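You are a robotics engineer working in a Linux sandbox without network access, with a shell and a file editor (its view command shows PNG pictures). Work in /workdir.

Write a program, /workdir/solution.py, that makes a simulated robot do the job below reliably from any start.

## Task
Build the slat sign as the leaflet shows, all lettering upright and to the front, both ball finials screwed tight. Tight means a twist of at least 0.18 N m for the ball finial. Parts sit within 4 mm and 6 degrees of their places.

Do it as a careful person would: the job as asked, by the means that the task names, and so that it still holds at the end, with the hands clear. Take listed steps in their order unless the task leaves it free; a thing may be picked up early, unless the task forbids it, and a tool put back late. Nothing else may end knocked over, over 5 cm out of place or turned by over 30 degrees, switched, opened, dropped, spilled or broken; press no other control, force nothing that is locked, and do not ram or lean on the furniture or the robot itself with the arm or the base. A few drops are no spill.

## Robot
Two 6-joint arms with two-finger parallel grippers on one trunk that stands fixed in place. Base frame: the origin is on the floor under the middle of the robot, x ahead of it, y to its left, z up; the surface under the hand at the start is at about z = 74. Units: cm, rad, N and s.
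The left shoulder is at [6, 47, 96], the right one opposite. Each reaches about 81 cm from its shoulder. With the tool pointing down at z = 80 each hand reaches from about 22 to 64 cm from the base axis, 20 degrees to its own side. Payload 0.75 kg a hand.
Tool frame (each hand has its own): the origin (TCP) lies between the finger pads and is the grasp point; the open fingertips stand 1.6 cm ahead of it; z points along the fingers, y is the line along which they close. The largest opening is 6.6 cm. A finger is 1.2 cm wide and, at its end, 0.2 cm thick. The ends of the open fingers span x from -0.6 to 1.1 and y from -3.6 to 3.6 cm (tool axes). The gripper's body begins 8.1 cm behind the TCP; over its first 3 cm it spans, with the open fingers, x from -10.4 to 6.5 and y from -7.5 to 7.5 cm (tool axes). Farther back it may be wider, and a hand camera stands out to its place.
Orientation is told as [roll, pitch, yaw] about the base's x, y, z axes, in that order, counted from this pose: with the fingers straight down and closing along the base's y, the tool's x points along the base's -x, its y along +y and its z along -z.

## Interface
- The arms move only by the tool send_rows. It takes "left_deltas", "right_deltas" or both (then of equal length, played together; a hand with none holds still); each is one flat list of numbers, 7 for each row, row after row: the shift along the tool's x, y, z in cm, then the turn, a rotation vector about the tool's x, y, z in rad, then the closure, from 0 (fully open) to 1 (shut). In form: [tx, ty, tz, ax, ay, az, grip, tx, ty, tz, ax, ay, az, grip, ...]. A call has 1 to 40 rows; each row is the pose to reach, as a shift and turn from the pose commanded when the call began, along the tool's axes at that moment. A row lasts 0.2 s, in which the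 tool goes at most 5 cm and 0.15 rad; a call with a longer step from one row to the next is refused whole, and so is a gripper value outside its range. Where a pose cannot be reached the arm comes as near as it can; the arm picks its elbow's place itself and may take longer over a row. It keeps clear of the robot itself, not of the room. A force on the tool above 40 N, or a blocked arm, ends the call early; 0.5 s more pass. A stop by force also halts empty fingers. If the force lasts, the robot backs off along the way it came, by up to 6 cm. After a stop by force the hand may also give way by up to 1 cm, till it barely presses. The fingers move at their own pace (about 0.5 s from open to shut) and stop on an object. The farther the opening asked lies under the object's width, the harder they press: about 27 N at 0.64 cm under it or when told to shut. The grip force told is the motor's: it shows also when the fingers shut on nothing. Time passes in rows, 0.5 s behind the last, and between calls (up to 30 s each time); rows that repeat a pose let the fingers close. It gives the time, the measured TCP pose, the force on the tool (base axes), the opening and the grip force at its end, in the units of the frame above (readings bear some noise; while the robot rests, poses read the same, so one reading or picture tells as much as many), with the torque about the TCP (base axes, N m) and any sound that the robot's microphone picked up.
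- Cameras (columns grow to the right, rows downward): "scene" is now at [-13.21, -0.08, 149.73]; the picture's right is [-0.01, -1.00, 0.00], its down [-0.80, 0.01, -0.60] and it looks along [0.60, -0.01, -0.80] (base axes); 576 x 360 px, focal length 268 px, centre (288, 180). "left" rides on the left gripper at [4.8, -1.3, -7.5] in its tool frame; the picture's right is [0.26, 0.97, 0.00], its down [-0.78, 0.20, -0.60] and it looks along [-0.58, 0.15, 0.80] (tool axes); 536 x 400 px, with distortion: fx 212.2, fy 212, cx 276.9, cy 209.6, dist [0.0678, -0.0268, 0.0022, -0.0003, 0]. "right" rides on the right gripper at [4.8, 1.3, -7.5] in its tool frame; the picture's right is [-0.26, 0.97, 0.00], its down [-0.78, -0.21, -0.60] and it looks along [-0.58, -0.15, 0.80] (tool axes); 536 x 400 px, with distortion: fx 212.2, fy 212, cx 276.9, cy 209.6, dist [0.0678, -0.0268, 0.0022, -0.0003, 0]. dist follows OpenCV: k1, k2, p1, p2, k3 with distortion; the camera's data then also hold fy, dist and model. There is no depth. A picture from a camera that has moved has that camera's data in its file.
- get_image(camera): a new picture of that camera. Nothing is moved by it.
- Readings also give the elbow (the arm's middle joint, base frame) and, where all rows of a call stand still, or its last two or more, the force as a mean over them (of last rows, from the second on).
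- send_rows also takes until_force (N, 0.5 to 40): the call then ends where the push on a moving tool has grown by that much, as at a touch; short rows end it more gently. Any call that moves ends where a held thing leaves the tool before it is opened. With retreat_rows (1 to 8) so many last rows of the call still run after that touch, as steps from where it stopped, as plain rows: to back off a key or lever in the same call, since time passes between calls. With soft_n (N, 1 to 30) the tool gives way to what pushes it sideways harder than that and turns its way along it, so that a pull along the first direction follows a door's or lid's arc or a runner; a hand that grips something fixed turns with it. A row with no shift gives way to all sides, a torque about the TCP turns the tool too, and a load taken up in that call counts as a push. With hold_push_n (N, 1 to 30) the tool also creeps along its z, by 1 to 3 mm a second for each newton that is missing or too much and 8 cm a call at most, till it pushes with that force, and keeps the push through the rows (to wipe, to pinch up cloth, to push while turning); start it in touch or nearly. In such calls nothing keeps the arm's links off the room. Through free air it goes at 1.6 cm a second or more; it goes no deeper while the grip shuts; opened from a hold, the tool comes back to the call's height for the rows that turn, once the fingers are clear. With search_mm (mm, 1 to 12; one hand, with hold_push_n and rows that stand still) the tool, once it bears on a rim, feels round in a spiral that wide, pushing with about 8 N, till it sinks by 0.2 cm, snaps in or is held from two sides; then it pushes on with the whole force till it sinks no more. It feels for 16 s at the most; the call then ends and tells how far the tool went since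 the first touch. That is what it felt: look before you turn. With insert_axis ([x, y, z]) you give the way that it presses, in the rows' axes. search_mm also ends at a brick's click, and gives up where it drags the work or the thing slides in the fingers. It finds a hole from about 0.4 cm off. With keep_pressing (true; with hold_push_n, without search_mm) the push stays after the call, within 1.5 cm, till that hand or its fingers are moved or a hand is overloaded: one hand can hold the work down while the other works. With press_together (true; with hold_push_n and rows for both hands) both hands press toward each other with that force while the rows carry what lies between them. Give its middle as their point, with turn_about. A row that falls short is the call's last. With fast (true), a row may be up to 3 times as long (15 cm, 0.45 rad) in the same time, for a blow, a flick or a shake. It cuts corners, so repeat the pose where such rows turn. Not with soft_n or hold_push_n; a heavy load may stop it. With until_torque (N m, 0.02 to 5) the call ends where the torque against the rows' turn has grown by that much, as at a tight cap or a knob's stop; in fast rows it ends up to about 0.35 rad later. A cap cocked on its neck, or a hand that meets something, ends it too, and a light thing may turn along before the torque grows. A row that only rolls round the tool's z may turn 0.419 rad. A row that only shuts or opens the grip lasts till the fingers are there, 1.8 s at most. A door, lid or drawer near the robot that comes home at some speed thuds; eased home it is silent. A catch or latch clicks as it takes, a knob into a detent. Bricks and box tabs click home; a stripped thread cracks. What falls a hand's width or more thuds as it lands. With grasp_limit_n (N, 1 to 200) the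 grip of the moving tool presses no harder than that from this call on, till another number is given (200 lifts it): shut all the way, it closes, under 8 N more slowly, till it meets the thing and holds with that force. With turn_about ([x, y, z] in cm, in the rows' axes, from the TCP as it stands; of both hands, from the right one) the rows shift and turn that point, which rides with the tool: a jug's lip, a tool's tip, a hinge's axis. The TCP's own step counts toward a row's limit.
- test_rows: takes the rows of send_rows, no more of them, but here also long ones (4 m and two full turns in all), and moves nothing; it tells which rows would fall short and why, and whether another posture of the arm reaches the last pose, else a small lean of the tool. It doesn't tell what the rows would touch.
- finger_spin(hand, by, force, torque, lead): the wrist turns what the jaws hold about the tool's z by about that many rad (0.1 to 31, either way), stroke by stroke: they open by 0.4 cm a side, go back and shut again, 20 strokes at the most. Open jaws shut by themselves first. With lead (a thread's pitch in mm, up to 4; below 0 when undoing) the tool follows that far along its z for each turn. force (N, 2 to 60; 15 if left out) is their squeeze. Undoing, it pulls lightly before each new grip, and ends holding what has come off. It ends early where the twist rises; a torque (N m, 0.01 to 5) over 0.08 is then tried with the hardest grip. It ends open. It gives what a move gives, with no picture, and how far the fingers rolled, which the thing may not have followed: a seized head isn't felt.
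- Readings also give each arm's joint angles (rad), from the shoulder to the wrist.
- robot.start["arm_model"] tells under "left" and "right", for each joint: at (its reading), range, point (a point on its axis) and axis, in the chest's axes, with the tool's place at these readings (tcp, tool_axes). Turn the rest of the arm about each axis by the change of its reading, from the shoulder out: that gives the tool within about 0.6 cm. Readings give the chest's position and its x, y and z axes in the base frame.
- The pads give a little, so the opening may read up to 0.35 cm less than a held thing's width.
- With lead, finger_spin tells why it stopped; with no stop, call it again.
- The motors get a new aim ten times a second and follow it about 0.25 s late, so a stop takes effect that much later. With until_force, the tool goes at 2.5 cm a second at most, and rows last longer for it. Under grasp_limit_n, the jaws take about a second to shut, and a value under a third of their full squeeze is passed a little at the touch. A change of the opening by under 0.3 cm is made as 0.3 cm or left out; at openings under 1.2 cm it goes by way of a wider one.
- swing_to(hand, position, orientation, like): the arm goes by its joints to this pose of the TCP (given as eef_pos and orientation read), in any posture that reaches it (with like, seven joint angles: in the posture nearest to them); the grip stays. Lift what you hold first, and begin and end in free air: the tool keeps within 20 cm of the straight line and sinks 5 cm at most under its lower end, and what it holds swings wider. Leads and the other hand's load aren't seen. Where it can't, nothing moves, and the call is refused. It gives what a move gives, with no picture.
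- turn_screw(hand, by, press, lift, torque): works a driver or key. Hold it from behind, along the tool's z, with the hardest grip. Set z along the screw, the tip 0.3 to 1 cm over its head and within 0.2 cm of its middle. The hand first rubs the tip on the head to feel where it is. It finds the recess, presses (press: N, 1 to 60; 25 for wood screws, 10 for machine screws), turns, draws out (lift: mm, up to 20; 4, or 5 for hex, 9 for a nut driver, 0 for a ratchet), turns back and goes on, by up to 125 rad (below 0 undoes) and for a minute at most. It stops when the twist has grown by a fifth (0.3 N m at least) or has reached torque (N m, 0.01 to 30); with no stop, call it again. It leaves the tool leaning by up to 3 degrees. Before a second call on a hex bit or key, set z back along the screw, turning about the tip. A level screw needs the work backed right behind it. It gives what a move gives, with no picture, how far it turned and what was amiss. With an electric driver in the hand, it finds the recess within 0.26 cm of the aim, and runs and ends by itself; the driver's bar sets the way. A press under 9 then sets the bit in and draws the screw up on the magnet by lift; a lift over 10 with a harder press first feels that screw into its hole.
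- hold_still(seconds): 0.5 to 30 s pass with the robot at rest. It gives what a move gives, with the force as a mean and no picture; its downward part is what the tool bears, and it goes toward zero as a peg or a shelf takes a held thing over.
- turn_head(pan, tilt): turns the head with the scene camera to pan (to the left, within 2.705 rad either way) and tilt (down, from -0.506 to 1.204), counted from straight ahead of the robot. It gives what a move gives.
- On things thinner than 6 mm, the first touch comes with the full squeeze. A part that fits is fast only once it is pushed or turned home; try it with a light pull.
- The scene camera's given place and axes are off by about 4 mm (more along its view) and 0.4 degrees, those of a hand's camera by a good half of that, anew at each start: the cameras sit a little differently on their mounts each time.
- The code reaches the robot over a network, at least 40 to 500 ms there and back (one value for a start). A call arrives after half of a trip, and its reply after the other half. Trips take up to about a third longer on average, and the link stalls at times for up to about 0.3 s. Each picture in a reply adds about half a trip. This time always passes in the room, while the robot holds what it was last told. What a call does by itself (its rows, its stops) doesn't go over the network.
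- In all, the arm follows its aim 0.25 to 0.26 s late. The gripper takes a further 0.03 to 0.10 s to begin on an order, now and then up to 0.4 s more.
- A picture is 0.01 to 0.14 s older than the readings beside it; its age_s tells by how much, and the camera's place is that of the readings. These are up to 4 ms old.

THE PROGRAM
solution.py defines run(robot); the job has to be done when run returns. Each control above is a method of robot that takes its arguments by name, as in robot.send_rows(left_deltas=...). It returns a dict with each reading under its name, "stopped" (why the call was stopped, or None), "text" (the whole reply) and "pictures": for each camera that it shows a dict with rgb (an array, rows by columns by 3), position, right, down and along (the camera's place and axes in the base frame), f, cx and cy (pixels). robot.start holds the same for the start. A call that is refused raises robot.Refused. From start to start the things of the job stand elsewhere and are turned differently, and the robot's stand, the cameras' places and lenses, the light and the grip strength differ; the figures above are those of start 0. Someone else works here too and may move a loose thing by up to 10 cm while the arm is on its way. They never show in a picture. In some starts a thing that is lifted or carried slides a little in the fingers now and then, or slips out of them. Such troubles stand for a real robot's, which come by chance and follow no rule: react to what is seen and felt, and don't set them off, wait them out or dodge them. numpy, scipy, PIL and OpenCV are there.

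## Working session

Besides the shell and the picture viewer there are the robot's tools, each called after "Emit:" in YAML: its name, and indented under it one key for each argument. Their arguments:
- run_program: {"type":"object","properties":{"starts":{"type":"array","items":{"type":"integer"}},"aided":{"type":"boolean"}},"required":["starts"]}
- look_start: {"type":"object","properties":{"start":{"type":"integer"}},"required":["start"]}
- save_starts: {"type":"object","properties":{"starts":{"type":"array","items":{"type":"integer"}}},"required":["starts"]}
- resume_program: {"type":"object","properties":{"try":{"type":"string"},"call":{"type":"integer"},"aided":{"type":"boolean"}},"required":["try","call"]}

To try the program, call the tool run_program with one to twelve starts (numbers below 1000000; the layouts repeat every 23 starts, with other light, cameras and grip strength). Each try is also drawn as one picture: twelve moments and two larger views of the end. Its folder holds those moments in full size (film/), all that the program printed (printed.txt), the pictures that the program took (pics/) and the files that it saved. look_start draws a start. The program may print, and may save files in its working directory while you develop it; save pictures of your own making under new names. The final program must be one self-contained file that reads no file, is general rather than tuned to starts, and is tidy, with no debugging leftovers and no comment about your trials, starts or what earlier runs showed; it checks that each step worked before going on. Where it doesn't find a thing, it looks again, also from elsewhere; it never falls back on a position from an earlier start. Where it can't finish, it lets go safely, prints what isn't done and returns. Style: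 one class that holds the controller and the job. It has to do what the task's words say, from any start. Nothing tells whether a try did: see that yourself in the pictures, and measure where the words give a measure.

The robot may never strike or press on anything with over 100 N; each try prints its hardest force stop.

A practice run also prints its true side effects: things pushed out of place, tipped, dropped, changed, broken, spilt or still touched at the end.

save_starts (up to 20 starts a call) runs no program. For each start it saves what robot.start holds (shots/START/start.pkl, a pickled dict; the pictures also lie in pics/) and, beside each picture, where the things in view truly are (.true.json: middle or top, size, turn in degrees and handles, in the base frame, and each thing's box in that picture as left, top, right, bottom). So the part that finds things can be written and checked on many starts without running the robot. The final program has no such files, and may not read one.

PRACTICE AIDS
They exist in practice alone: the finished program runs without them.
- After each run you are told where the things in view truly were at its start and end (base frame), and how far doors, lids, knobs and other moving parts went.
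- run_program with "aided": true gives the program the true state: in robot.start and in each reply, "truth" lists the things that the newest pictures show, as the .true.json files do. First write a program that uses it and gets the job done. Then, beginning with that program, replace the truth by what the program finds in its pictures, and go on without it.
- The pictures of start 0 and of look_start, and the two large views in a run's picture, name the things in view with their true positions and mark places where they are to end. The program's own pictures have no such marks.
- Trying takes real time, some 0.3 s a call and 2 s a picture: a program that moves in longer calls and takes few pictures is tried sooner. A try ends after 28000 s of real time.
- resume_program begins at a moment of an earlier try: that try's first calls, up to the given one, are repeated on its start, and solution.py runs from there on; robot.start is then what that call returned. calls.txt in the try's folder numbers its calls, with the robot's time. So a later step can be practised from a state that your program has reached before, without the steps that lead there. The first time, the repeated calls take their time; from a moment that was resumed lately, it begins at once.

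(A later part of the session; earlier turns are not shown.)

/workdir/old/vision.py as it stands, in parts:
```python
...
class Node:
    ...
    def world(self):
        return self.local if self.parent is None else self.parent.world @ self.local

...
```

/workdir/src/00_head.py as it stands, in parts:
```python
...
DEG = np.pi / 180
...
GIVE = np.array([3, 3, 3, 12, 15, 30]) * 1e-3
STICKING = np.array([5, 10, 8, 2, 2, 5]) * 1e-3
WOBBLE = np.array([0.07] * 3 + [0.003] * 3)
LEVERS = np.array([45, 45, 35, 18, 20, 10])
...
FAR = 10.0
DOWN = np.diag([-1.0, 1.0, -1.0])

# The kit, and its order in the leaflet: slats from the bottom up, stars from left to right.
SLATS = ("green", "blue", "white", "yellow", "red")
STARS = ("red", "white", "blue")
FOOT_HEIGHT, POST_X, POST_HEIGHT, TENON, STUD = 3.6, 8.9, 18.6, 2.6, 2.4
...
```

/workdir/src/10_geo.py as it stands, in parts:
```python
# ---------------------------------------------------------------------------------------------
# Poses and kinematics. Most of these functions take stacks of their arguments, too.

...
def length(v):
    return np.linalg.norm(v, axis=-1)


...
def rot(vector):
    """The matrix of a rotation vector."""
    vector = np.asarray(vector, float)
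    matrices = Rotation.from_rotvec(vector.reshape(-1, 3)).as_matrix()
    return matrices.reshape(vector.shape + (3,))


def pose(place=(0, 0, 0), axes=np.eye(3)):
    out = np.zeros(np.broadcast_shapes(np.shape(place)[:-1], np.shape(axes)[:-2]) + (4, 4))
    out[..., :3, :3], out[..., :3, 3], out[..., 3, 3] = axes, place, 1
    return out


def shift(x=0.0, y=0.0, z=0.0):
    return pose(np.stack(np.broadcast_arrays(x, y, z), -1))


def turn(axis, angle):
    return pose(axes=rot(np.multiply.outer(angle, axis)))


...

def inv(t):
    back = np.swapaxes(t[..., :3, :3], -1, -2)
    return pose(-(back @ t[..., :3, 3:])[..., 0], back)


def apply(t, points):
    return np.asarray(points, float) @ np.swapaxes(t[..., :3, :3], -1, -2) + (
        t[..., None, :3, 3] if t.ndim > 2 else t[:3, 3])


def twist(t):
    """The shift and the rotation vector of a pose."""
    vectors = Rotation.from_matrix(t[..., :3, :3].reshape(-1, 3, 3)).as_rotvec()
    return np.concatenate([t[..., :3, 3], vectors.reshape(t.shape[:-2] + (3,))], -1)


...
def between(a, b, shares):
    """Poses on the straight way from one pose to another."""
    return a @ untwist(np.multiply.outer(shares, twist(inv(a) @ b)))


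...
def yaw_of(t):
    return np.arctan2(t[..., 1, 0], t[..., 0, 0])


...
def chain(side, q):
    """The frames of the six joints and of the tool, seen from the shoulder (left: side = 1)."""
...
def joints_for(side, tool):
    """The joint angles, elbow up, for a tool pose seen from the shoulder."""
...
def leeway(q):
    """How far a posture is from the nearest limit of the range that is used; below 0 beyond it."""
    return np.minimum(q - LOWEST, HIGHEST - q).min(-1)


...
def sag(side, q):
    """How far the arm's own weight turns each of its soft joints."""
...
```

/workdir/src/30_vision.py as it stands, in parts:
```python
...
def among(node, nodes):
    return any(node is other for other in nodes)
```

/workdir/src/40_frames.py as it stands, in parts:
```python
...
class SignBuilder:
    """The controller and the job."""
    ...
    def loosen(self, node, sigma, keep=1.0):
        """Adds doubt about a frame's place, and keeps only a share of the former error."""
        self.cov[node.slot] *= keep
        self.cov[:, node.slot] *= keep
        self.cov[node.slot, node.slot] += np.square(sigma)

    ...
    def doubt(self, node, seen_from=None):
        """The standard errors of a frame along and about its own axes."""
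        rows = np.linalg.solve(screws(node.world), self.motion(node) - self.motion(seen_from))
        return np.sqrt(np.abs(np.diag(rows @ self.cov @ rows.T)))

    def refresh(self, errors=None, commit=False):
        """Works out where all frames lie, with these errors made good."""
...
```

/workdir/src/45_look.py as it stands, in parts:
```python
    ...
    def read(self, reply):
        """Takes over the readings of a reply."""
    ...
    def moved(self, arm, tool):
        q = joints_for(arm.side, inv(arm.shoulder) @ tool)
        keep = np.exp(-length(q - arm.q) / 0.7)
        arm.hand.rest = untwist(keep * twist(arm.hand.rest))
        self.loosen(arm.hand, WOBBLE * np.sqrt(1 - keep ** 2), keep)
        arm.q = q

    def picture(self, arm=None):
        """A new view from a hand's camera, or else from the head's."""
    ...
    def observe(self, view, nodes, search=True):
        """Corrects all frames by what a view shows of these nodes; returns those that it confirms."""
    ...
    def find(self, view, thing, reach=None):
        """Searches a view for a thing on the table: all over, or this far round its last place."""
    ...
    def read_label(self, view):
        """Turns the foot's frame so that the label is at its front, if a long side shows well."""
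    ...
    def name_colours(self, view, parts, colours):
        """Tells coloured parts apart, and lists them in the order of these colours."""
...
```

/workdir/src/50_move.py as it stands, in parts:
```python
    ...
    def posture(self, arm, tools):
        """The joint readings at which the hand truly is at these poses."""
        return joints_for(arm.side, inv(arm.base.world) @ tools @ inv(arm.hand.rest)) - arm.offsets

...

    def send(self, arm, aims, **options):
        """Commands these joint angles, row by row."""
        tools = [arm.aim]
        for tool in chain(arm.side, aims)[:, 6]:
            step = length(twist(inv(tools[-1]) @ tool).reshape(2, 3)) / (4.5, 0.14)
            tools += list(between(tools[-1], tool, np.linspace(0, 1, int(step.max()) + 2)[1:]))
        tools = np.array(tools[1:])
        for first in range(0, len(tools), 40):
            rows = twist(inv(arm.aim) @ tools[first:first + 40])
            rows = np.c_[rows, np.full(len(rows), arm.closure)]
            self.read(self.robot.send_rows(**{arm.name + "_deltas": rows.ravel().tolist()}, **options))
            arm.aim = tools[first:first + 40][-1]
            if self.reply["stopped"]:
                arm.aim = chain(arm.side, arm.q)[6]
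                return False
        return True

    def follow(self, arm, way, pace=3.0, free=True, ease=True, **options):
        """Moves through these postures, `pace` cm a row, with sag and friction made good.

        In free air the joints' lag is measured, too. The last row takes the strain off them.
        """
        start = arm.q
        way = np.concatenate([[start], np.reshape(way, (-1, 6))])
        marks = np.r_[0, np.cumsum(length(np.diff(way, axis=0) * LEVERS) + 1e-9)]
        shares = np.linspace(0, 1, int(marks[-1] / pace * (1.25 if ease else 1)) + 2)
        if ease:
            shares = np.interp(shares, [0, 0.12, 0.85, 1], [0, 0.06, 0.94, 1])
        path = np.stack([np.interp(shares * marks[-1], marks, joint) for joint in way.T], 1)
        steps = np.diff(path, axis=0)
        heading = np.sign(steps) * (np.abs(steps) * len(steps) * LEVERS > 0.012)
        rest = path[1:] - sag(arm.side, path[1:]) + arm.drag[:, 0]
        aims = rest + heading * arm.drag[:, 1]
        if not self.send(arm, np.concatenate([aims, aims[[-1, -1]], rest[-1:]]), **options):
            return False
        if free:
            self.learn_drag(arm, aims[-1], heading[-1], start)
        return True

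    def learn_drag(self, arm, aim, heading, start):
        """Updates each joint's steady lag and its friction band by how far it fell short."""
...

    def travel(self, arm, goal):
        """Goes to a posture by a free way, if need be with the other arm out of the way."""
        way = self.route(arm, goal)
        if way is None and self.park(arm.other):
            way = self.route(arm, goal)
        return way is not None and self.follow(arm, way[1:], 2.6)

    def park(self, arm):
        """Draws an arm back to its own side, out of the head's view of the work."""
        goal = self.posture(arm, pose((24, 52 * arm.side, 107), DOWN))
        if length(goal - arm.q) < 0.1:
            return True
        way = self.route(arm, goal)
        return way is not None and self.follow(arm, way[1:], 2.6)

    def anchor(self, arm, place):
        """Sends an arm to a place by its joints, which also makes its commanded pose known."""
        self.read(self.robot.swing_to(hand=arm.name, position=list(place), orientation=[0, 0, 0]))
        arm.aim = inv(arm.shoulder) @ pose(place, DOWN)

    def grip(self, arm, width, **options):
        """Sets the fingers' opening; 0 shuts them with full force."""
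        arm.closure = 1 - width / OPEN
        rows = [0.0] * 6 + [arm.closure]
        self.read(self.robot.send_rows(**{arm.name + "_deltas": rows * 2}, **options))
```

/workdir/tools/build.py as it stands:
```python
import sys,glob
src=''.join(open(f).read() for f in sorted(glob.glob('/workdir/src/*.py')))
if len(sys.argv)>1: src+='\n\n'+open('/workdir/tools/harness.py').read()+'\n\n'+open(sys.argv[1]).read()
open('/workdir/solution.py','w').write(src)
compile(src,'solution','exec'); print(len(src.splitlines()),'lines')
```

View /workdir/tmp/a.png

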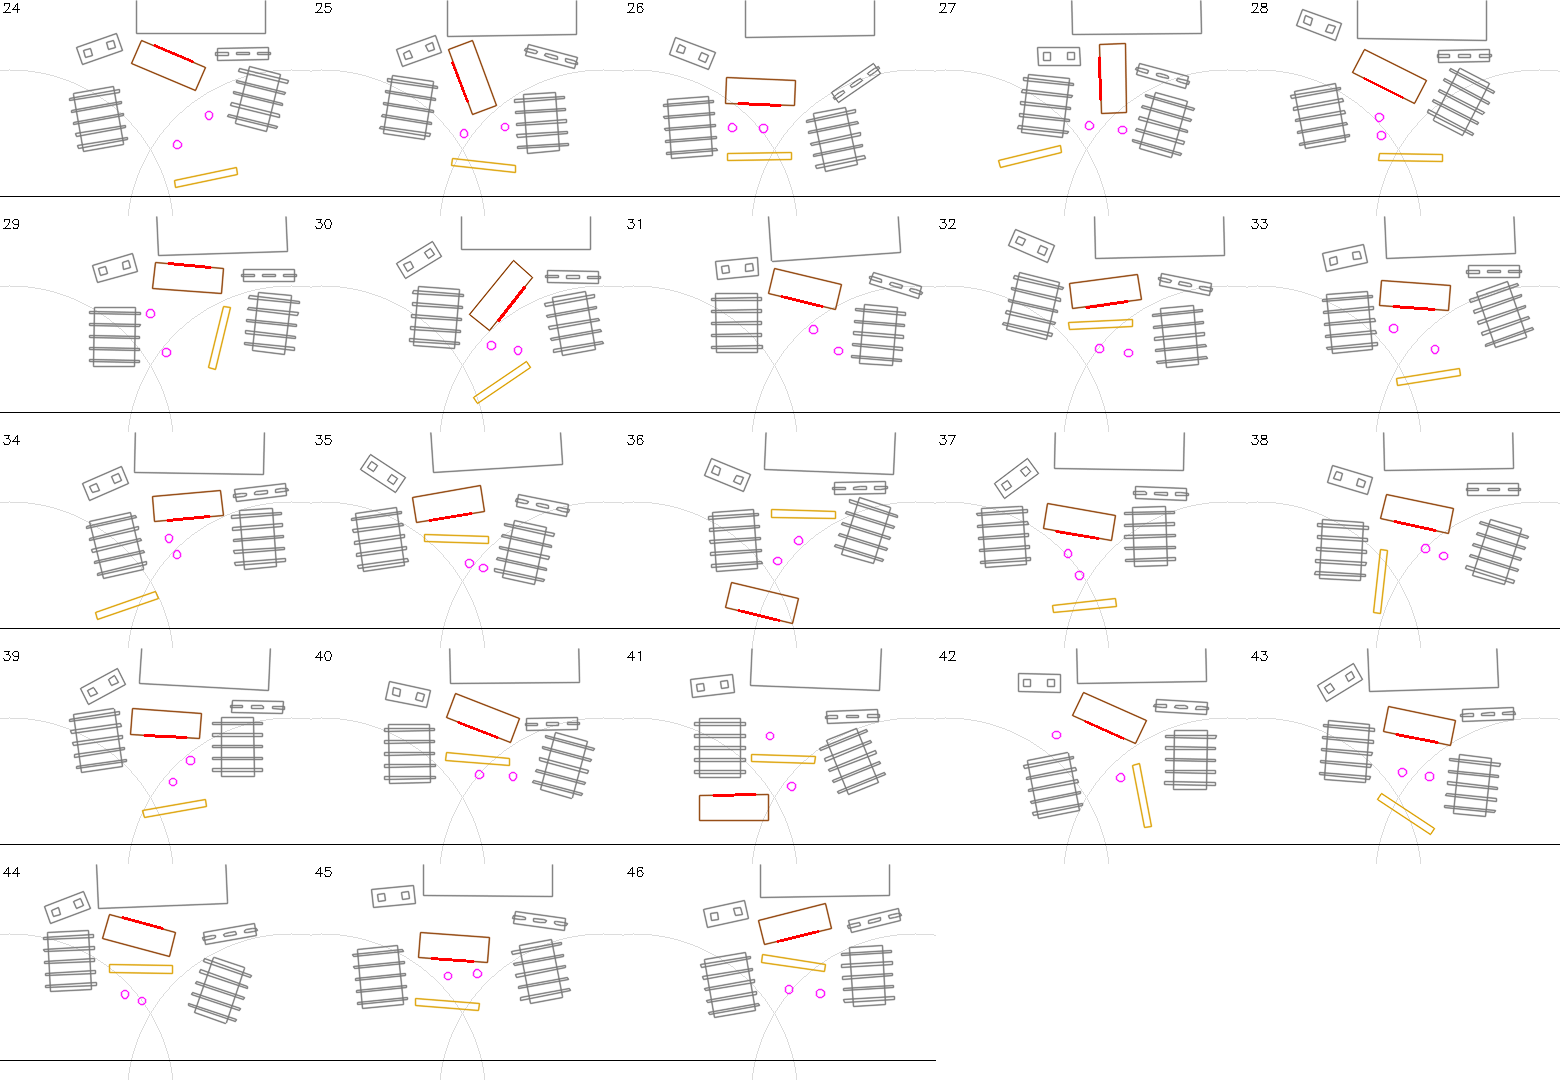

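```bash
cd /workdir
python - <<'E'
s=open('/workdir/src/50_move.py').read()
i=s.index("    def send(self"); j=s.index("    def travel(self")
s=s[:i]+'''    def send(self, arm, aims, **options):
        """Commands these poses, seen from the shoulder; tells whether nothing stopped the arm."""
        rows = [arm.aim]
        for aim in aims:
            step = length(twist(inv(rows[-1]) @ aim).reshape(2, 3)) / (4.5, 0.14)
            rows += list(between(rows[-1], aim, np.linspace(0, 1, int(step.max()) + 2)[1:]))
        for batch in np.array_split(rows[1:], len(rows) // 40 + 1):
            deltas = np.c_[twist(inv(arm.aim) @ batch), np.full(len(batch), arm.closure)]
            self.read(self.robot.send_rows(**{arm.name + "_deltas": deltas.ravel().tolist()}, **options))
            arm.aim = batch[-1]
            if self.reply["stopped"]:
                arm.aim = chain(arm.side, arm.q)[6]
                return False
        return True

    def aims(self, arm, q, lead=0):
        """The poses to command so that the joints rest at these angles, or are pulled on by `lead`."""
        return chain(arm.side, q - sag(arm.side, q) + arm.drag[:, 0] + lead)[..., 6, :, :]

    def follow(self, arm, way, pace=2.6, free=True):
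        """Moves through these postures, `pace` cm a row, with sag and friction made good."""
        start = arm.q
        way = np.concatenate([[start], np.reshape(way, (-1, 6))])
        marks = np.r_[0, np.cumsum(length(np.diff(way, axis=0) * LEVERS) + 1e-9)]
        shares = np.linspace(0, 1, int(1.25 * marks[-1] / pace) + 2)
        shares = np.interp(np.r_[shares, 1], [0, 0.12, 0.85, 1], [0, 0.06, 0.94, 1])
        path = np.stack([np.interp(shares * marks[-1], marks, joint) for joint in way.T], 1)
        steps = np.diff(path, axis=0)
        steps[-1] = steps[-2]
        heading = np.clip(steps * len(steps) / 0.003, -1, 1)
        done = self.send(arm, self.aims(arm, path[1:], heading * arm.drag[:, 1]))
        if done and free:
            self.learn_drag(arm, start, heading[-1])
        return done

    def slide(self, arm, step, point=None, pace=0.5, free=True):
        """Shifts a point that rides with the hand; returns by how much it fell short.

        The aim is not turned, which keeps the wrist steady. A joint stays put till its aim leaves
        a band of friction, so the aims are sought at which such joints take the point there.
        """
        point = arm.hand.world[:3, 3] if point is None else point
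        start, local = arm.q, apply(inv(arm.joints.world), point)
        count = int(length(step) / pace) + 1
        steps = np.outer(np.r_[1:count + 1, count] / count, step)
        aims = pose(arm.aim[:3, 3] + steps, arm.aim[:3, :3])
        lag = sag(arm.side, joints_for(arm.side, aims)) - arm.drag[:, 0]
        for _ in range(50):
            rests = joints_for(arm.side, aims) + lag
            q = np.clip(start, rests - arm.drag[:, 1], rests + arm.drag[:, 1])
            tools = arm.base.world @ chain(arm.side, q + arm.offsets)[:, 6]
            aims[:, :3, 3] += 0.7 * np.clip(point + steps - apply(tools, [local])[:, 0], -0.3, 0.3)
        if self.send(arm, aims) and free:
            self.learn_drag(arm, start, np.sign(arm.q - start))
        return point + step - apply(arm.joints.world, local)

    def learn_drag(self, arm, start, heading):
        """Updates each joint's steady lag and its band of friction after a move through free air."""
        change = min(1.0, length(arm.q - start) / 0.6)
        arm.drag_cov += np.diag([1.5e-3, 1e-3]) ** 2 * (change + 0.1)
        lags = joints_for(arm.side, arm.aim) + sag(arm.side, arm.q) - arm.q
        for j, (steady, band) in enumerate(arm.drag):
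            slid = abs(arm.q[j] - start[j]) > 0.003 and abs(heading[j]) > 0.9
            if slid or abs(lags[j] - steady) > band:
                row = np.array([1, np.sign(heading[j] if slid else lags[j] - steady)])
                gain = arm.drag_cov[j] @ row / (row @ arm.drag_cov[j] @ row + 2e-3 ** 2)
                arm.drag[j] += gain * np.clip(lags[j] - row @ arm.drag[j], -0.008, 0.008)
                arm.drag_cov[j] -= np.outer(gain, row @ arm.drag_cov[j])
        arm.drag[:, 1] = arm.drag[:, 1].clip(0.5 * STICKING, 2 * STICKING)

    def press(self, arm, force, point=None):
        """Pulls the aim ahead so that a point on the hand bears this force; returns how it moved."""
        point = arm.hand.world[:3, 3] if point is None else point
        local = apply(inv(arm.joints.world), point)
        lead = GIVE * (np.r_[force, np.cross(point, force)] @ arm.joints.screws) / 100
        lead += np.clip(lead / 0.003, -1, 1) * arm.drag[:, 1]
        self.send(arm, between(arm.aim, self.aims(arm, arm.q, lead), [0.3, 0.6, 0.85, 1, 1]))
        return apply(arm.joints.world, local) - point

    def steer(self, arm, tool, pace=1.0, free=True):
        """Moves the hand straight to a pose."""
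        way = self.posture(arm, between(arm.hand.world, tool, np.linspace(0, 1, 9)[1:]))
        return leeway(way).min() > -0.15 and self.follow(arm, way, pace, free)

    def settle(self, arm, node, goal, points, within=0.05, tilt=0.03, tries=8):
        """Brings the hand, or the part in it, to a pose in free air; mostly these points of it count.

        It returns how far they stay off sideways.
        """
        for left in range(tries, -1, -1):
            places = apply(node.world, points)
            misses = apply(goal, points) - places
            step, sideways = misses.mean(0), length(misses[:, :2]).max()
            turned = (length(twist(inv(node.world) @ goal)[3:]) > tilt * (1 + 0.3 * (tries - left))
                      or length((misses - step)[:, :2]).max() > 0.9 * within)
            if not left or (not turned and sideways < within and abs(step[2]) < 3 * within):
                return sideways
            if turned and left > 2:
                self.steer(arm, goal @ inv(node.world) @ arm.hand.world)
            else:
                self.slide(arm, step, places.mean(0))

'''+s[j:]
s=s.replace("self.follow(arm, way[1:], 2.6)","self.follow(arm, way[1:])")
open('/workdir/src/50_move.py','w').write(s)
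s=open('/workdir/src/00_head.py').read()
s=s.replace("STICKING = np.array([5, 10, 8, 2, 2, 5]) * 1e-3","STICKING = np.array([5.5, 12, 9, 2, 3, 6]) * 1e-3")
open('/workdir/src/00_head.py','w').write(s)
E
cat > tmp/x1.py <<'E'
def main(robot):
    b=SignBuilder(robot)
    for a in b.arms: b.anchor(a,(24,52*a.side,107))
    rng=np.random.default_rng(0)
    for a in b.arms:
        for k in range(5):
            T=pose((rng.uniform(28,40),a.side*rng.uniform(0,20),rng.uniform(88,102)),rot(Z*rng.uniform(-1,1))@rot(Y*rng.uniform(-.6,0))@DOWN)
            q=b.posture(a,T)
            if leeway(q)<0: continue
            ok=b.travel(a,b.posture(a,shift(z=3)@T)); print(a.name,'travel',(a.hand.world-shift(z=3)@T)[:3,3]*10,end=' ')
            n=len(robot.log); m=b.settle(a,a.hand,T,np.array([[0,0,1.6]]) if k%2 else np.array([[-8,0,1.6],[8,0,1.6]]),.05 if k%2 else .08); print('settle',round(m*10,2),len(robot.log)-n,'calls',twist(inv(T)@a.hand.world)[3:]*1e3,'dead',a.drag[:,1]*1e3)
            print('    ',[(b.slide(a,dz*Z)*10).round(1).tolist() for dz in(-.5,-1,-2,2)])
        b.park(a)
    b.grip(a,3.); print(a.width); b.grip(a,0); print(a.width)
E
python tools/build.py tmp/x1.py
```

```text
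1209 lines
```

Emit:
run_program:
  starts: [0]

```text
start 0: the program ran to its end; ended at 185 s after 96 calls; force stops 0; side effects: none; picture: runs/014_start0/film.png
truly, at the start (base frame, cm): sign foot middle [63.0, -7.2, 75.8], turned -77.0 degrees; grooved post middle [66.1, 19.7, 86.5], turned -79.0 degrees; grooved post middle [67.6, 11.8, 86.5], turned 101.0 degrees; spacer strip middle [37.9, -31.7, 75.6], turned -87.0 degrees; green slat middle [46.9, 15.3, 75.9], turned -80.0 degrees; spacer strip middle [41.8, -31.5, 75.6], turned -87.0 degrees; blue slat middle [35.1, 13.3, 75.9], turned -80.0 degrees; spacer strip middle [45.7, -31.2, 75.6], turned -87.0 degrees; white slat middle [50.8, 16.0, 75.9], turned -80.0 degrees; spacer strip middle [49.6, -31.0, 75.6], turned -87.0 degrees; yellow slat middle [39.0, 14.0, 75.9], turned -80.0 degrees; spacer strip middle [53.5, -30.8, 75.6], turned -87.0 degrees; red slat middle [42.9, 14.7, 75.9], turned -80.0 degrees; cross rail middle [50.2, -6.5, 74.7], turned -99.0 degrees; red star middle [64.0, -33.4, 77.3], turned -77.0 degrees; white star middle [65.6, -40.2, 77.3], turned -77.0 degrees
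truly, at the end (base frame, cm): sign foot middle [63.0, -7.2, 75.8], turned -77.0 degrees; grooved post middle [66.1, 19.7, 86.5], turned -79.0 degrees; grooved post middle [67.6, 11.8, 86.5], turned 101.0 degrees; spacer strip middle [37.9, -31.7, 75.6], turned -87.0 degrees; green slat middle [46.9, 15.3, 75.9], turned -80.0 degrees; spacer strip middle [41.8, -31.5, 75.6], turned -87.0 degrees; blue slat middle [35.1, 13.3, 75.9], turned -80.0 degrees; spacer strip middle [45.7, -31.2, 75.6], turned -87.0 degrees; white slat middle [50.8, 16.0, 75.9], turned -80.0 degrees; spacer strip middle [49.6, -31.0, 75.6], turned -87.0 degrees; yellow slat middle [39.0, 14.0, 75.9], turned -80.0 degrees; spacer strip middle [53.5, -30.8, 75.6], turned -87.0 degrees; red slat middle [42.9, 14.7, 75.9], turned -80.0 degrees; cross rail middle [50.2, -6.5, 74.7], turned -99.0 degrees; red star middle [64.0, -33.4, 77.3], turned -77.0 degrees; white star middle [65.6, -40.2, 77.3], turned -77.0 degrees
left travel [-0.34 -0.76 -0.14] settle 0.59 2 calls [ 0.66 -8.96 -2.92] dead [ 5.54 13.13 10.36  2.    2.65  5.87]
     [[-0.3, -0.2, 0.5], [-0.1, 0.2, 0.5], [-0.7, 0.8, -0.6], [-1.2, 1.7, -1.4]]
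left travel [ 0.67 -0.13  0.97] settle 0.37 7 calls [ 22.5  -15.17 -10.57] dead [ 6.26 12.61  9.14  2.86  1.97  7.04]
     [[-0.3, -0.6, -0.5], [-0.7, -0.0, -1.0], [-0.9, 0.5, 1.9], [-0.2, 0.1, 1.5]]
left travel [-0.2  -1.55  2.16] settle 0.71 2 calls [-0.45  7.21 -2.79] dead [ 5.85 10.77  6.02  3.85  2.1   6.  ]
     [[0.0, 0.2, -0.9], [0.1, -0.6, 0.2], [0.1, -0.2, -0.9], [0.4, -0.6, 1.3]]
left travel [ 0.12 -0.24  1.5 ] settle 0.41 1 calls [  9.8  -18.61  -0.45] dead [ 5.9  10.21  6.76  3.75  2.27  7.46]
     [[0.2, 0.2, 0.0], [-1.0, 0.4, -0.4], [-0.5, -0.7, -0.4], [1.0, -0.1, 0.1]]
left travel [0.6  1.04 2.11] settle 0.77 5 calls [-2.   -1.24  4.26] dead [ 6.86 12.88  8.16  2.4   2.3   5.97]
     [[-0.5, 0.7, -0.7], [-0.8, -0.1, -0.7], [-1.0, -0.1, 0.6], [-0.4, -0.2, 3.2]]
right travel [2.66 0.44 0.58] settle 0.53 4 calls [-1.35 -3.28  3.01] dead [ 5.74 10.8   6.6   1.92  2.7   6.11]
     [[-0.8, -1.1, -2.0], [0.2, -0.3, 0.1], [0.4, -1.0, 0.1], [-0.6, 0.1, -0.2]]
right travel [-1.01  0.48  1.79] settle 0.19 1 calls [ -9.19 -17.18 -10.6 ] dead [ 5.32 11.51  6.94  1.    2.38  5.58]
     [[0.0, 0.3, -2.0], [-0.5, -0.4, -0.8], [-0.7, 0.0, 0.0], [-0.6, -0.2, -1.7]]
right travel [0.77 0.37 0.07] settle 0.56 5 calls [ 0.91  4.32 -2.71] dead [5.67 9.76 6.74 1.44 1.5  4.2 ]
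     [[0.0, 0.2, -0.8], [0.1, -0.2, 0.1], [-0.5, -0.3, -0.3], [1.3, -0.4, 1.0]]
right travel [-0.48  0.27  2.3 ] settle 0.13 2 calls [-4.9   4.04 -7.64] dead [5.27 9.84 6.53 2.84 1.53 4.84]
     [[-0.3, -0.0, -0.3], [0.2, 0.4, -1.4], [0.3, 0.6, 1.2], [-0.2, 0.6, 1.1]]
right travel [-0.33 -0.27  1.65] settle 1.66 8 calls [ 5.91 -0.56  8.99] dead [6.7  9.78 5.21 3.03 1.91 6.1 ]
     [[-0.5, -1.4, -3.1], [0.7, -0.1, 1.2], [0.9, 0.5, 1.8], [1.0, 1.0, 3.8]]
3.0
0.0
calls 97 cpu 1
```

```bash
cd /workdir && cat tmp/first.py; sed -n '/^def run/,$p' runs/009_start46/solution.py | head -60; ls runs/009_start46 runs/009_start46/pics
```

```text
exec(open('/workdir/tmp/rep.py').read().split("if __name__")[0])
import copy
for run in ['runs/007_start0','runs/007_start10','runs/007_start17']:
    L=pickle.load(open(run+'/log.pkl','rb')); s0=pickle.load(open('/workdir/shots/%d/start.pkl'%int(run.split('start')[1]),'rb'))
    R=Replay(s0); b=SignBuilder(R)
    for a in b.arms: b.observe(a.view,a.fingers)
    b.read(L[0]['last']); R.pic=L[0]['pic']; v=b.picture()
    for th in [b.spacer_rack,b.slat_rack,b.foot,b.post_rack,b.star_rack,b.leaflet,b.rail,*b.finials]:
        if not b.find(v,th): print('   NOT FOUND',th.name)
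    b.read_label(v); out=[]; t0=time.time()
    for i,l in enumerate(L[1:],1):
        b.read(l['last']); R.pic=l['pic']; arm=b.left if l['cam']=='left' else b.right; v=b.picture(arm)
        fit=b.best_fit(v,[p for p in b.parts if p.known]); out.append(f"{l['cam'][0]}{fit.merit*100:.0f}/{fit.shown.sum():.0f}/{fit.errors[arm.joints.slot][3]/DEG:.0f}" if fit else '-')
    print(run,(time.time()-t0)/44,' '.join(out))
def run(robot):
    b=Bot2(robot)
    for h,s in(('left',1),('right',-1)):
        b.last=robot.swing_to(hand=h,position=[20,52*s,105],orientation=[0,0,0]); b.cmd[h]=(np.array([20,52.*s,105]),rpy(0,0,0))
    robot.turn_head(pan=0,tilt=0.85)
    r=b.snap('scene')
    y=[t for t in r['truth'] if t['name']=='red star']
    y=y[0]['centre'][1]+20 if y else -12
    p=np.array([56,y-2,102.]); R=leanR(10,50)
    b.last=robot.swing_to(hand='right',position=list(p),orientation=list(R2ori(R)))
    b.snap('right')
    b.save()
runs/009_start46:
calls.txt
film
film.png
log.pkl
pics
printed.txt
solution.py

runs/009_start46/pics:
000_left.json
000_left.png
000_right.json
000_right.png
000_scene.json
000_scene.png
005_scene.json
005_scene.png
007_right.json
007_right.png
```

```bash
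cd /workdir && python - <<'E'
s=open('src/45_look.py').read()
s+='''
    def look(self, arm, nodes):
        """Takes a picture with a hand's camera; returns those of these nodes that it confirms."""
        self.view = self.picture(arm)
        return self.observe(self.view, [n for n in nodes if among(n, self.things())])
'''
open('src/45_look.py','w').write(s)
s=open('src/10_geo.py').read()
s=s.replace('''def inv(t):''','''def leaning(heading, lean, spin=0.0):
    """A tool that points down, leans toward a heading and is spun about its own axis."""
    return turn(Z, heading) @ turn(Y, -np.asarray(lean)) @ pose(axes=DOWN) @ turn(Z, spin)


def inv(t):''')
open('src/10_geo.py','w').write(s)
E
cat > src/55_find.py <<'E'

    # ------------------------------------------------------------------------- finding things

    def lookouts(self, arm):
        """Takes an arm's camera to a few places high over the work, and yields its views."""
        for x, y, z, heading, lean in LOOKOUTS:
            tool = shift(x, y * arm.side, z) @ leaning(heading * arm.side * DEG, lean * DEG)
            if self.travel(arm, self.posture(arm, tool)):
                yield self.picture(arm)
        self.park(arm)

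    def survey(self):
        """Finds the kit from the head, then learns each arm's errors from what its camera sees."""
        for arm in self.arms:
            self.observe(arm.view, arm.fingers)
        for arm in self.arms:
            self.anchor(arm, (24, 52 * arm.side, 107))
        self.read(self.robot.turn_head(pan=0, tilt=0.85))
        view = self.picture()
        things = [self.spacer_rack, self.slat_rack, self.foot, self.post_rack, self.star_rack,
                  self.leaflet, self.rail, *self.finials]
        for thing in things:
            self.find(view, thing)
        self.read_labels(view)
        for arm in self.arms:
            for view in self.lookouts(arm):
                seen = self.observe(view, [n for n in self.parts if among(n, self.things())])
                print(arm.name, len(seen), arm.offsets / DEG)
                for thing in things:
                    if seen and not thing.known:
                        self.find(view, thing)
                self.read_labels(view)
        missing = [thing.name for thing in things if not thing.known]
        require(not missing, f"the {', '.join(missing)} could not be found")

    def read_labels(self, view):
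        if self.foot.known:
            self.read_label(view)
        for rack, parts, colours in ((self.slat_rack, self.slats, SLATS),
                                     (self.star_rack, self.stars, STARS)):
            if rack.known and len(parts[0].colour) > 1:
                self.name_colours(view, parts, colours)
E
python - <<'E'
s=open('/workdir/src/00_head.py').read()
s=s.replace('''DOWN = np.diag([-1.0, 1.0, -1.0])
''','''DOWN = np.diag([-1.0, 1.0, -1.0])
TIP = np.array([0.25, 0, 1.6])
LOOKOUTS = (33, 20, 99, 0, 0), (31, 10, 94, -75, 5), (44, 12, 100, -35, 25)
''')
s=s.replace('''# ---------------------------------------------------------------------------------------------
# Poses''','XX')
s+='''def require(condition, trouble):
    if not condition:
        raise RuntimeError(trouble)


'''
open('/workdir/src/00_head.py','w').write(s)
E
tail -12 src/00_head.py; head -5 src/10_geo.py
cat >> tools/harness.py <<'E'
def tru(robot,name,k=0):
    t=[t for t in robot.truth if t['name']==name] if robot.truth else []
    return (t[k]['centre'],t[k].get('yaw')) if len(t)>k else None
def xyt(T): return np.r_[T[:3,3],yaw_of(T)/DEG]
E
cat > tmp/x1.py <<'E'
def main(robot):
    b=SignBuilder(robot); b.survey(); f=b.foot
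    print('foot',xyt(f.world),tru(robot,'sign foot'),b.doubt(f))
    a=b.left; hole=max([-1,1],key=lambda s:apply(f.world,[s*POST_X,0,0])[1])
    H=lambda:apply(f.world,[hole*POST_X,0,FOOT_HEIGHT])
    head=np.arctan2(*(H()-a.base.world[:3,3])[1::-1])
    for lean in np.arange(0,60,5)*DEG:
        T=lambda d:pose(H())@leaning(head,lean)@pose(-TIP+d*Z)
        if leeway(b.posture(a,T(1)))>.15: break
    print('lean',lean/DEG,'head',head/DEG)
    b.travel(a,b.posture(a,T(-10))); print([n.name for n in b.look(a,[f])])
    b.steer(a,T(-4)); print([n.name for n in b.look(a,[f])]); b.grip(a,0)
    print('settle',b.settle(a,a.hand,shift(z=1.2)@T(.6),TIP[None],.1))
    for i in range(4): print('down',b.slide(a,-.6*Z,free=False),apply(a.hand.world,TIP)-H(),b.reply['left_ft_force'])
    def report(tag):
        b.loosen(f,[2,2,0,0,0,.25]); s=b.look(a,[f]); print(tag,len(s),'foot',xyt(f.world),tru(robot,'sign foot'),'tip',apply(inv(f.world),apply(a.hand.world,TIP)),b.reply['left_ft_force'])
    report('in')
    for st in [(-3,0,0),(-3,0,0),(-3,0,0),(-3,0,0),(0,3,0),(0,-3,0),(3,0,0),(3,0,0)]:
        st=np.array(st,float); T0=f.world; m=b.slide(a,st-.3*Z,pace=.6,free=False); f.rest=pose(st-m*(1,1,0)-.0*Z)@f.rest; b.refresh(); report(str(st)+str(m))
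    for ang in (.3,.3,-.3,-.3,-.3):
        P=apply(a.hand.world,TIP); b.steer(a,shift(z=-.3)@a.hand.world@pose(TIP)@turn(Z,ang)@pose(-TIP),.6,False); report('spin %.1f'%ang)
    b.slide(a,3*Z); report('out')
E
python tools/build.py tmp/x1.py
```

```text
    "red": ((-2.2, 0.33, -0.4), (0.1, 3, 0.5)),
    "green": ((-2.2, -3, -0.45), (0.1, -0.22, 0.15)),
    "blue": ((-2.2, -2, 0.33), (0.2, 0, 3)),
    "yellow": ((-1.4, -0.15, -3), (0.4, 0.22, -0.36)),
}


def require(condition, trouble):
    if not condition:
        raise RuntimeError(trouble)


# ---------------------------------------------------------------------------------------------
# Poses and kinematics. Most of these functions take stacks of their arguments, too.

def unit(v):
    v = np.asarray(v, float)
1280 lines
```

Emit:
run_program:
  starts: [24]
  aided: true

```text
start 24: the program ran to its end; ended at 137 s after 61 calls; force stops 0; side effects: none; picture: runs/015_start24/film.png
truly, at the start (base frame, cm): sign foot middle [61.6, -6.3, 75.8], turned 67.0 degrees; grooved post middle [65.9, 20.2, 86.5], turned -71.0 degrees; grooved post middle [68.4, 12.6, 86.5], turned 109.0 degrees; spacer strip middle [43.0, -34.2, 75.6], turned -104.0 degrees; green slat middle [47.8, 17.4, 75.9], turned -80.0 degrees; spacer strip middle [46.8, -35.1, 75.6], turned -104.0 degrees; blue slat middle [36.0, 15.4, 75.9], turned -80.0 degrees; spacer strip middle [50.6, -36.1, 75.6], turned -104.0 degrees; white slat middle [51.8, 18.1, 75.9], turned -80.0 degrees; spacer strip middle [54.4, -37.0, 75.6], turned -104.0 degrees; yellow slat middle [39.9, 16.1, 75.9], turned -80.0 degrees; spacer strip middle [58.2, -38.0, 75.6], turned -104.0 degrees; red slat middle [43.9, 16.7, 75.9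], turned -80.0 degrees; cross rail middle [24.6, -18.7, 74.7], turned 102.0 degrees; red star middle [65.3, -31.0, 77.3], turned -90.0 degrees; white star middle [65.4, -38.0, 77.3], turned -90.0 degrees
truly, at the end (base frame, cm): sign foot middle [61.7, -6.3, 75.8], turned 67.0 degrees; grooved post middle [65.9, 20.2, 86.5], turned -71.0 degrees; grooved post middle [68.4, 12.6, 86.5], turned 108.0 degrees; spacer strip middle [43.0, -34.2, 75.6], turned -104.0 degrees; green slat middle [47.8, 17.4, 75.9], turned -80.0 degrees; spacer strip middle [46.8, -35.1, 75.6], turned -104.0 degrees; blue slat middle [36.0, 15.4, 75.9], turned -80.0 degrees; spacer strip middle [50.6, -36.1, 75.6], turned -104.0 degrees; white slat middle [51.8, 18.1, 75.9], turned -80.0 degrees; spacer strip middle [54.4, -37.0, 75.6], turned -104.0 degrees; yellow slat middle [39.9, 16.1, 75.9], turned -80.0 degrees; spacer strip middle [58.2, -38.0, 75.6], turned -104.0 degrees; red slat middle [43.9, 16.7, 75.9], turned -80.0 degrees; cross rail middle [24.6, -18.7, 74.7], turned 102.0 degrees; red star middle [65.3, -31.0, 77.3], turned -90.0 degrees; white star middle [65.4, -38.0, 77.3], turned -90.0 degrees
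t the shoulder); short by 0.9 cm and 0.017 rad)
settle 0.27391492267572287
down [-0.07  0.14 -0.58] [ 0.57 -0.65  1.35] [-10.0, 6.9, 4.8]
down [-0.09  0.06 -0.56] [ 0.66 -0.71  1.3 ] [-8.0, 6.6, 2.7]
down [-0.11  0.11 -0.52] [ 0.77 -0.82  1.22] [-7.1, 5.2, 2.1]
down [-0.1   0.08 -0.6 ] [ 0.87 -0.9   1.22] [-9.6, 6.5, 4.0]
in 0 foot [61.86 -6.57 74.   66.96] ([61.6, -6.3, 75.8], 67.0) tip [ 8.45 -1.19  4.76] [-9.6, 6.5, 4.0]
# 37 send_rows left hand out of reach, approached as far as the arm can: row 5 (row 5: joint 4, 6 at its end (1 is at the shoulder); short by 0.7 cm and 0.017 rad)
[-3.  0.  0.][-1.25 -0.13 -0.82] 0 foot [60.12 -6.44 74.   66.96] ([61.4, -6.2, 75.8], 68.0) tip [ 8.5  -1.24  5.23] [8.7, -4.5, 0.5]
[-3.  0.  0.][-1.16 -0.57 -0.35] 0 foot [58.27 -5.88 74.   66.96] ([61.4, -6.2, 75.8], 68.0) tip [ 8.56 -1.27  5.22] [8.9, -2.1, -1.1]
[-3.  0.  0.][-1.28 -0.99  0.63] 0 foot [56.56 -4.89 74.   66.96] ([61.4, -6.2, 75.8], 68.0) tip [ 8.63 -1.27  4.23] [7.3, -5.7, -2.9]
[-3.  0.  0.][-1.61 -0.89  0.12] 0 foot [55.17 -4.   74.   66.96] ([61.4, -6.2, 75.8], 68.0) tip [ 8.72 -1.31  3.72] [7.7, -2.8, -5.2]
[0. 3. 0.][-1.98 -1.08  0.05] 0 foot [57.15  0.09 74.   66.96] ([61.4, -6.2, 75.8], 68.0) tip [ 8.84 -1.33  3.29] [2.4, -3.5, -6.5]
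[ 0. -3.  0.][-2.34 -0.38 -1.84] 0 foot [59.48 -2.53 74.   66.96] ([61.7, -6.3, 75.8], 67.0) tip [ 8.87 -1.43  4.84] [-3.6, 1.7, 9.3]
[3. 0. 0.][-1.9  -0.61 -0.1 ] 0 foot [64.38 -1.93 74.   66.96] ([61.7, -6.3, 75.8], 67.0) tip [ 8.91 -1.43  4.56] [-10.4, 5.3, 2.7]
# 51 send_rows left hand out of reach, approached as far as the arm can: row 1 (row 1: joint 2 at its end (1 is at the shoulder); short by 1.0 cm and 0.0 rad)
[3. 0. 0.][ 2.5   0.37 -0.55] 0 foot [64.88 -2.3  74.   66.96] ([61.7, -6.3, 75.8], 67.0) tip [ 8.99 -1.46  4.76] [-10.7, 5.4, 3.2]
spin 0.3 0 foot [64.88 -2.3  74.   66.96] ([61.7, -6.3, 75.8], 67.0) tip [ 9.07 10.61  3.81] [4.5, -1.9, -3.4]
spin 0.3 1 foot [66.35 -5.29 74.   76.59] ([61.7, -6.3, 75.8], 67.0) tip [14.77 22.9   3.59] [3.2, -1.6, -3.3]
spin -0.3 0 foot [66.35 -5.29 74.   76.59] ([61.7, -6.3, 75.8], 67.0) tip [14.78 22.91  3.6 ] [3.2, -1.6, -3.3]
spin -0.3 0 foot [66.35 -5.29 74.   76.59] ([61.7, -6.3, 75.8], 67.0) tip [14.78 22.91  3.6 ] [3.2, -1.6, -3.3]
spin -0.3 0 foot [66.35 -5.29 74.   76.59] ([61.7, -6.3, 75.8], 67.0) tip [14.78 22.92  3.6 ] [3.2, -1.6, -3.3]
out 1 foot [64.1  -7.3  74.   63.88] ([61.7, -6.3, 75.8], 67.0) tip [11.55 35.19  8.88] [2.8, -2.1, -4.2]
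calls 62 cpu 13
```

```bash
cd /workdir && head -24 runs/015_start24/printed.txt; ls runs/015_start24/pics | grep png | tr '\n' ' '; cat tools/mont.py
```

```text
left 9 [ 0.07 -0.1  -0.12 -0.65 -1.49 -0.64]
left 18 [ 0.59 -0.24 -0.09 -0.44 -1.52 -0.54]
left 8 [ 0.32  0.13 -0.53 -0.42 -1.47 -0.92]
right 13 [ 0.37  0.58 -0.75 -3.01  1.57 -1.89]
right 10 [ 0.36  0.74 -0.88 -3.    1.65 -1.85]
right 14 [ 0.55  0.48 -0.51 -2.99  1.53 -1.6 ]
foot [61.9  -6.66 74.   66.93] ([61.6, -6.3, 75.8], 67.0) [0.41 0.31 0.01 0.   0.   0.01]
lean 55.0 head -37.418535659091255
['foot']
['foot']
# 26 send_rows left hand out of reach, approached as far as the arm can: row 1 (row 1: joint 4, 6 at its end (1 is at the shoulder); short by 0.9 cm and 0.017 rad)
settle 0.27391492267572287
down [-0.07  0.14 -0.58] [ 0.57 -0.65  1.35] [-10.0, 6.9, 4.8]
down [-0.09  0.06 -0.56] [ 0.66 -0.71  1.3 ] [-8.0, 6.6, 2.7]
down [-0.11  0.11 -0.52] [ 0.77 -0.82  1.22] [-7.1, 5.2, 2.1]
down [-0.1   0.08 -0.6 ] [ 0.87 -0.9   1.22] [-9.6, 6.5, 4.0]
in 0 foot [61.86 -6.57 74.   66.96] ([61.6, -6.3, 75.8], 67.0) tip [ 8.45 -1.19  4.76] [-9.6, 6.5, 4.0]
# 37 send_rows left hand out of reach, approached as far as the arm can: row 5 (row 5: joint 4, 6 at its end (1 is at the shoulder); short by 0.7 cm and 0.017 rad)
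[-3.  0.  0.][-1.25 -0.13 -0.82] 0 foot [60.12 -6.44 74.   66.96] ([61.4, -6.2, 75.8], 68.0) tip [ 8.5  -1.24  5.23] [8.7, -4.5, 0.5]
[-3.  0.  0.][-1.16 -0.57 -0.35] 0 foot [58.27 -5.88 74.   66.96] ([61.4, -6.2, 75.8], 68.0) tip [ 8.56 -1.27  5.22] [8.9, -2.1, -1.1]
[-3.  0.  0.][-1.28 -0.99  0.63] 0 foot [56.56 -4.89 74.   66.96] ([61.4, -6.2, 75.8], 68.0) tip [ 8.63 -1.27  4.23] [7.3, -5.7, -2.9]
[-3.  0.  0.][-1.61 -0.89  0.12] 0 foot [55.17 -4.   74.   66.96] ([61.4, -6.2, 75.8], 68.0) tip [ 8.72 -1.31  3.72] [7.7, -2.8, -5.2]
[0. 3. 0.][-1.98 -1.08  0.05] 0 foot [57.15  0.09 74.   66.96] ([61.4, -6.2, 75.8], 68.0) tip [ 8.84 -1.33  3.29] [2.4, -3.5, -6.5]
[ 0. -3.  0.][-2.34 -0.38 -1.84] 0 foot [59.48 -2.53 74.   66.96] ([61.7, -6.3, 75.8], 67.0) tip [ 8.87 -1.43  4.84] [-3.6, 1.7, 9.3]
000_left.png 000_right.png 000_scene.png 005_scene.png 008_left.png 011_left.png 013_left.png 018_right.png 021_right.png 023_right.png 030_left.png 031_left.png 048_left.png 051_left.png 053_left.png 056_left.png 058_left.png 061_left.png 063_left.png 066_left.png 068_left.png 071_left.png 073_left.png 074_left.png 075_left.png 076_left.png 079_left.png import sys, cv2, numpy as np
def mont(ims, cols, out=None, labels=None):
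    h=max(i.shape[0] for i in ims); w=max(i.shape[1] for i in ims)
    rows=(len(ims)+cols-1)//cols
    M=np.zeros((rows*h,cols*w,3),np.uint8)
    for k,i in enumerate(ims):
        if i.ndim==2: i=cv2.cvtColor(i,cv2.COLOR_GRAY2BGR)
        r,c=divmod(k,cols); M[r*h:r*h+i.shape[0],c*w:c*w+i.shape[1]]=i
        if labels: cv2.putText(M,str(labels[k]),(c*w+3,r*h+14),0,0.45,(0,255,255),1)
    if out: cv2.imwrite(out,M)
    return M
if __name__=='__main__':
    out=sys.argv[1]; cols=int(sys.argv[2]); s=float(sys.argv[3])
    fs=sys.argv[4:]
    ims=[cv2.resize(cv2.imread(f),None,fx=s,fy=s,interpolation=cv2.INTER_CUBIC if s>1 else cv2.INTER_AREA) for f in fs]
    mont(ims,cols,out,[f.split('/')[-1] for f in fs])
```

```bash
cd /workdir && P=runs/015_start24/pics; python tools/mont.py tmp/a.png 3 0.8 $P/030_left.png $P/031_left.png $P/048_left.png $P/056_left.png $P/063_left.png runs/015_start24/film/$(ls runs/015_start24/film | sed -n 7p); ls runs/015_start24/film; python - <<'E'
import sys; sys.path.insert(0,'/workdir/tools')
from lib import *
L=pickle.load(open('/workdir/runs/015_start24/log.pkl','rb'))
for i in range(21,40):
    r=L[i][2]
    print(i,L[i][0],r.get('left_joint angles'),r.get('left_eef_pos'),r.get('left_orientation'))
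print(L[0][2]['arm_model']['left']['range'])
E
```

```text
00_0s.png
01_7s.png
02_22s.png
03_35s.png
04_47s.png
05_66s.png
06_80s.png
07_92s.png
08_106s.png
09_113s.png
10_126s.png
11_137s.png
21 get_image None None None
22 get_image None None None
23 send_rows [0.642, 0.752, 0.0, 1.445, -3.037, 0.044, 3.033] [58.77, 7.7, 85.18] [0.01, -0.986, -0.648]
24 send_rows [0.642, 1.15, 0.0, 0.846, -3.061, -0.155, 3.056] [65.01, 2.62, 79.46] [-0.004, -0.992, -0.653]
25 send_rows [0.639, 1.169, 0.0, 0.778, -3.056, -0.255, 3.056] [65.1, 2.49, 79.46] [-0.019, -0.942, -0.642]
26 send_rows [0.639, 1.169, 0.0, 0.777, -3.056, -0.255, 3.056] [65.1, 2.49, 79.46] [-0.021, -0.941, -0.641]
27 send_rows [0.639, 1.168, 0.0, 0.785, -3.06, -0.241, 3.058] [65.13, 2.51, 79.43] [-0.015, -0.949, -0.644]
28 send_rows [0.641, 1.168, 0.0, 0.789, -3.06, -0.234, 3.06] [65.13, 2.51, 79.43] [-0.017, -0.953, -0.642]
29 send_rows [0.641, 1.168, 0.0, 0.791, -3.063, -0.232, 3.061] [65.13, 2.51, 79.43] [-0.014, -0.953, -0.646]
30 send_rows [0.641, 1.166, 0.0, 0.796, -3.068, -0.223, 3.068] [65.12, 2.52, 79.43] [-0.014, -0.958, -0.642]
31 send_rows [0.641, 1.164, 0.0, 0.801, -3.068, -0.213, 3.068] [65.13, 2.52, 79.43] [-0.014, -0.964, -0.642]
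32 send_rows [0.641, 1.18, 0.0, 0.754, -3.063, -0.274, 3.063] [65.18, 2.38, 79.42] [-0.018, -0.936, -0.644]
33 send_rows [0.641, 1.189, 0.0, 0.735, -3.068, -0.288, 3.063] [65.27, 2.32, 79.38] [-0.012, -0.93, -0.651]
34 send_rows [0.641, 1.199, 0.0, 0.716, -3.07, -0.297, 3.065] [65.38, 2.21, 79.3] [-0.012, -0.932, -0.653]
35 send_rows [0.641, 1.206, 0.0, 0.7, -3.07, -0.304, 3.067] [65.48, 2.13, 79.3] [-0.014, -0.932, -0.651]
36 get_image None None None
37 send_rows [0.654, 1.117, 0.0, 0.874, -3.068, -0.213, 3.072] [63.79, 2.28, 79.76] [-0.021, -0.939, -0.647]
38 get_image None None None
39 send_rows [0.663, 1.042, 0.0, 1.025, -3.056, -0.147, 3.074] [62.01, 2.89, 79.76] [-0.036, -0.929, -0.633]
[[-3.05433, 3.05433], [-1.81514, 1.22173], [0.0, 0.0], [0.03491, 3.10669], [-3.05433, 3.05433], [-1.8326, 2.19911], [-3.05433, 3.05433]]
```

View /workdir/tmp/a.png

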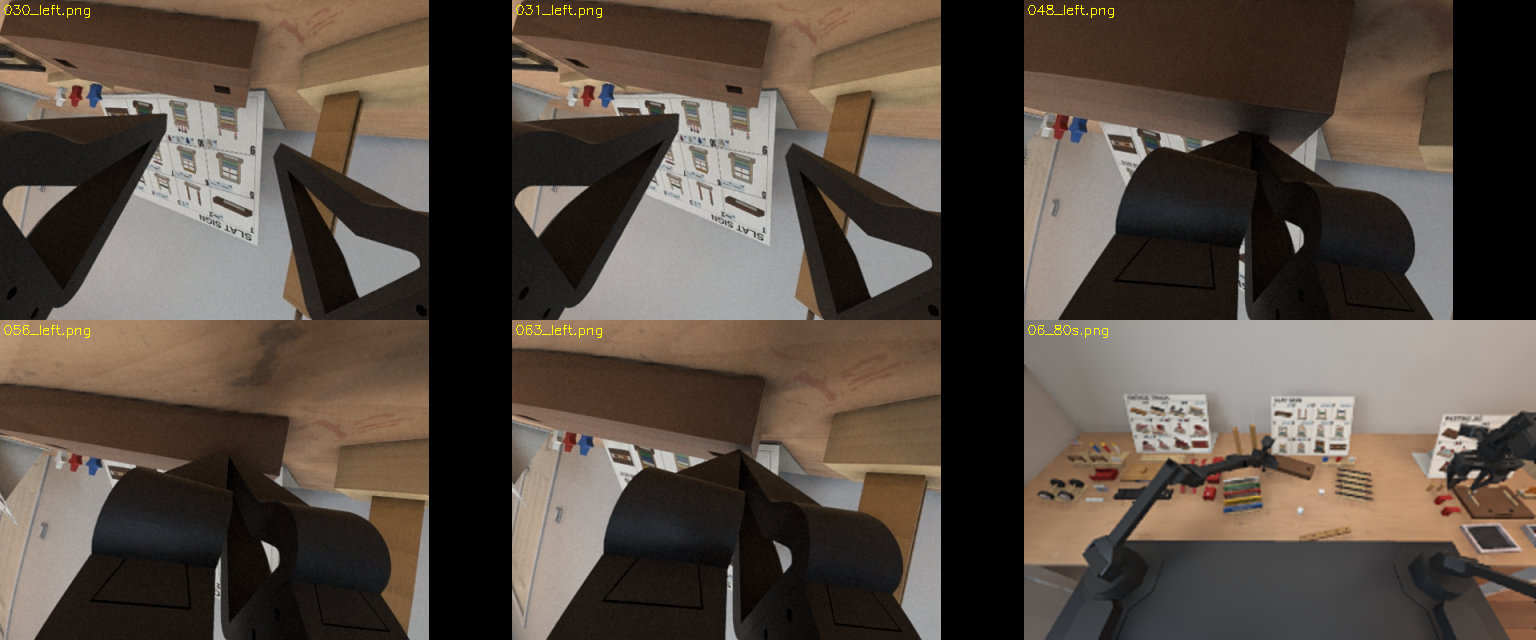

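```bash
cd /workdir && python - <<'E'
s=open('/workdir/src/50_move.py').read()
s=s.replace('''        rows = [arm.aim]
''','''        require(leeway(joints_for(arm.side, aims)).min() > -0.07, "a move is out of reach")
        rows = [arm.aim]
''')
s=s.replace("return leeway(way).min() > -0.15 and self.follow(arm, way, pace, free)","return self.follow(arm, way, pace, free)")
open('/workdir/src/50_move.py','w').write(s)
s=open('/workdir/tmp/x1.py').read()
s=s.replace("a=b.left; hole=max(","a=b.right; hole=min(").replace("left_ft","right_ft").replace(">.15: break",">.12: break")
s=s.replace("(0,3,0),(0,-3,0),(3,0,0),(3,0,0)]","(0,-3,0),(0,-3,0),(0,3,0),(3,0,0)]")
open('/workdir/tmp/x1.py','w').write(s)
E
python tools/build.py tmp/x1.py
```

```text
1281 lines
```

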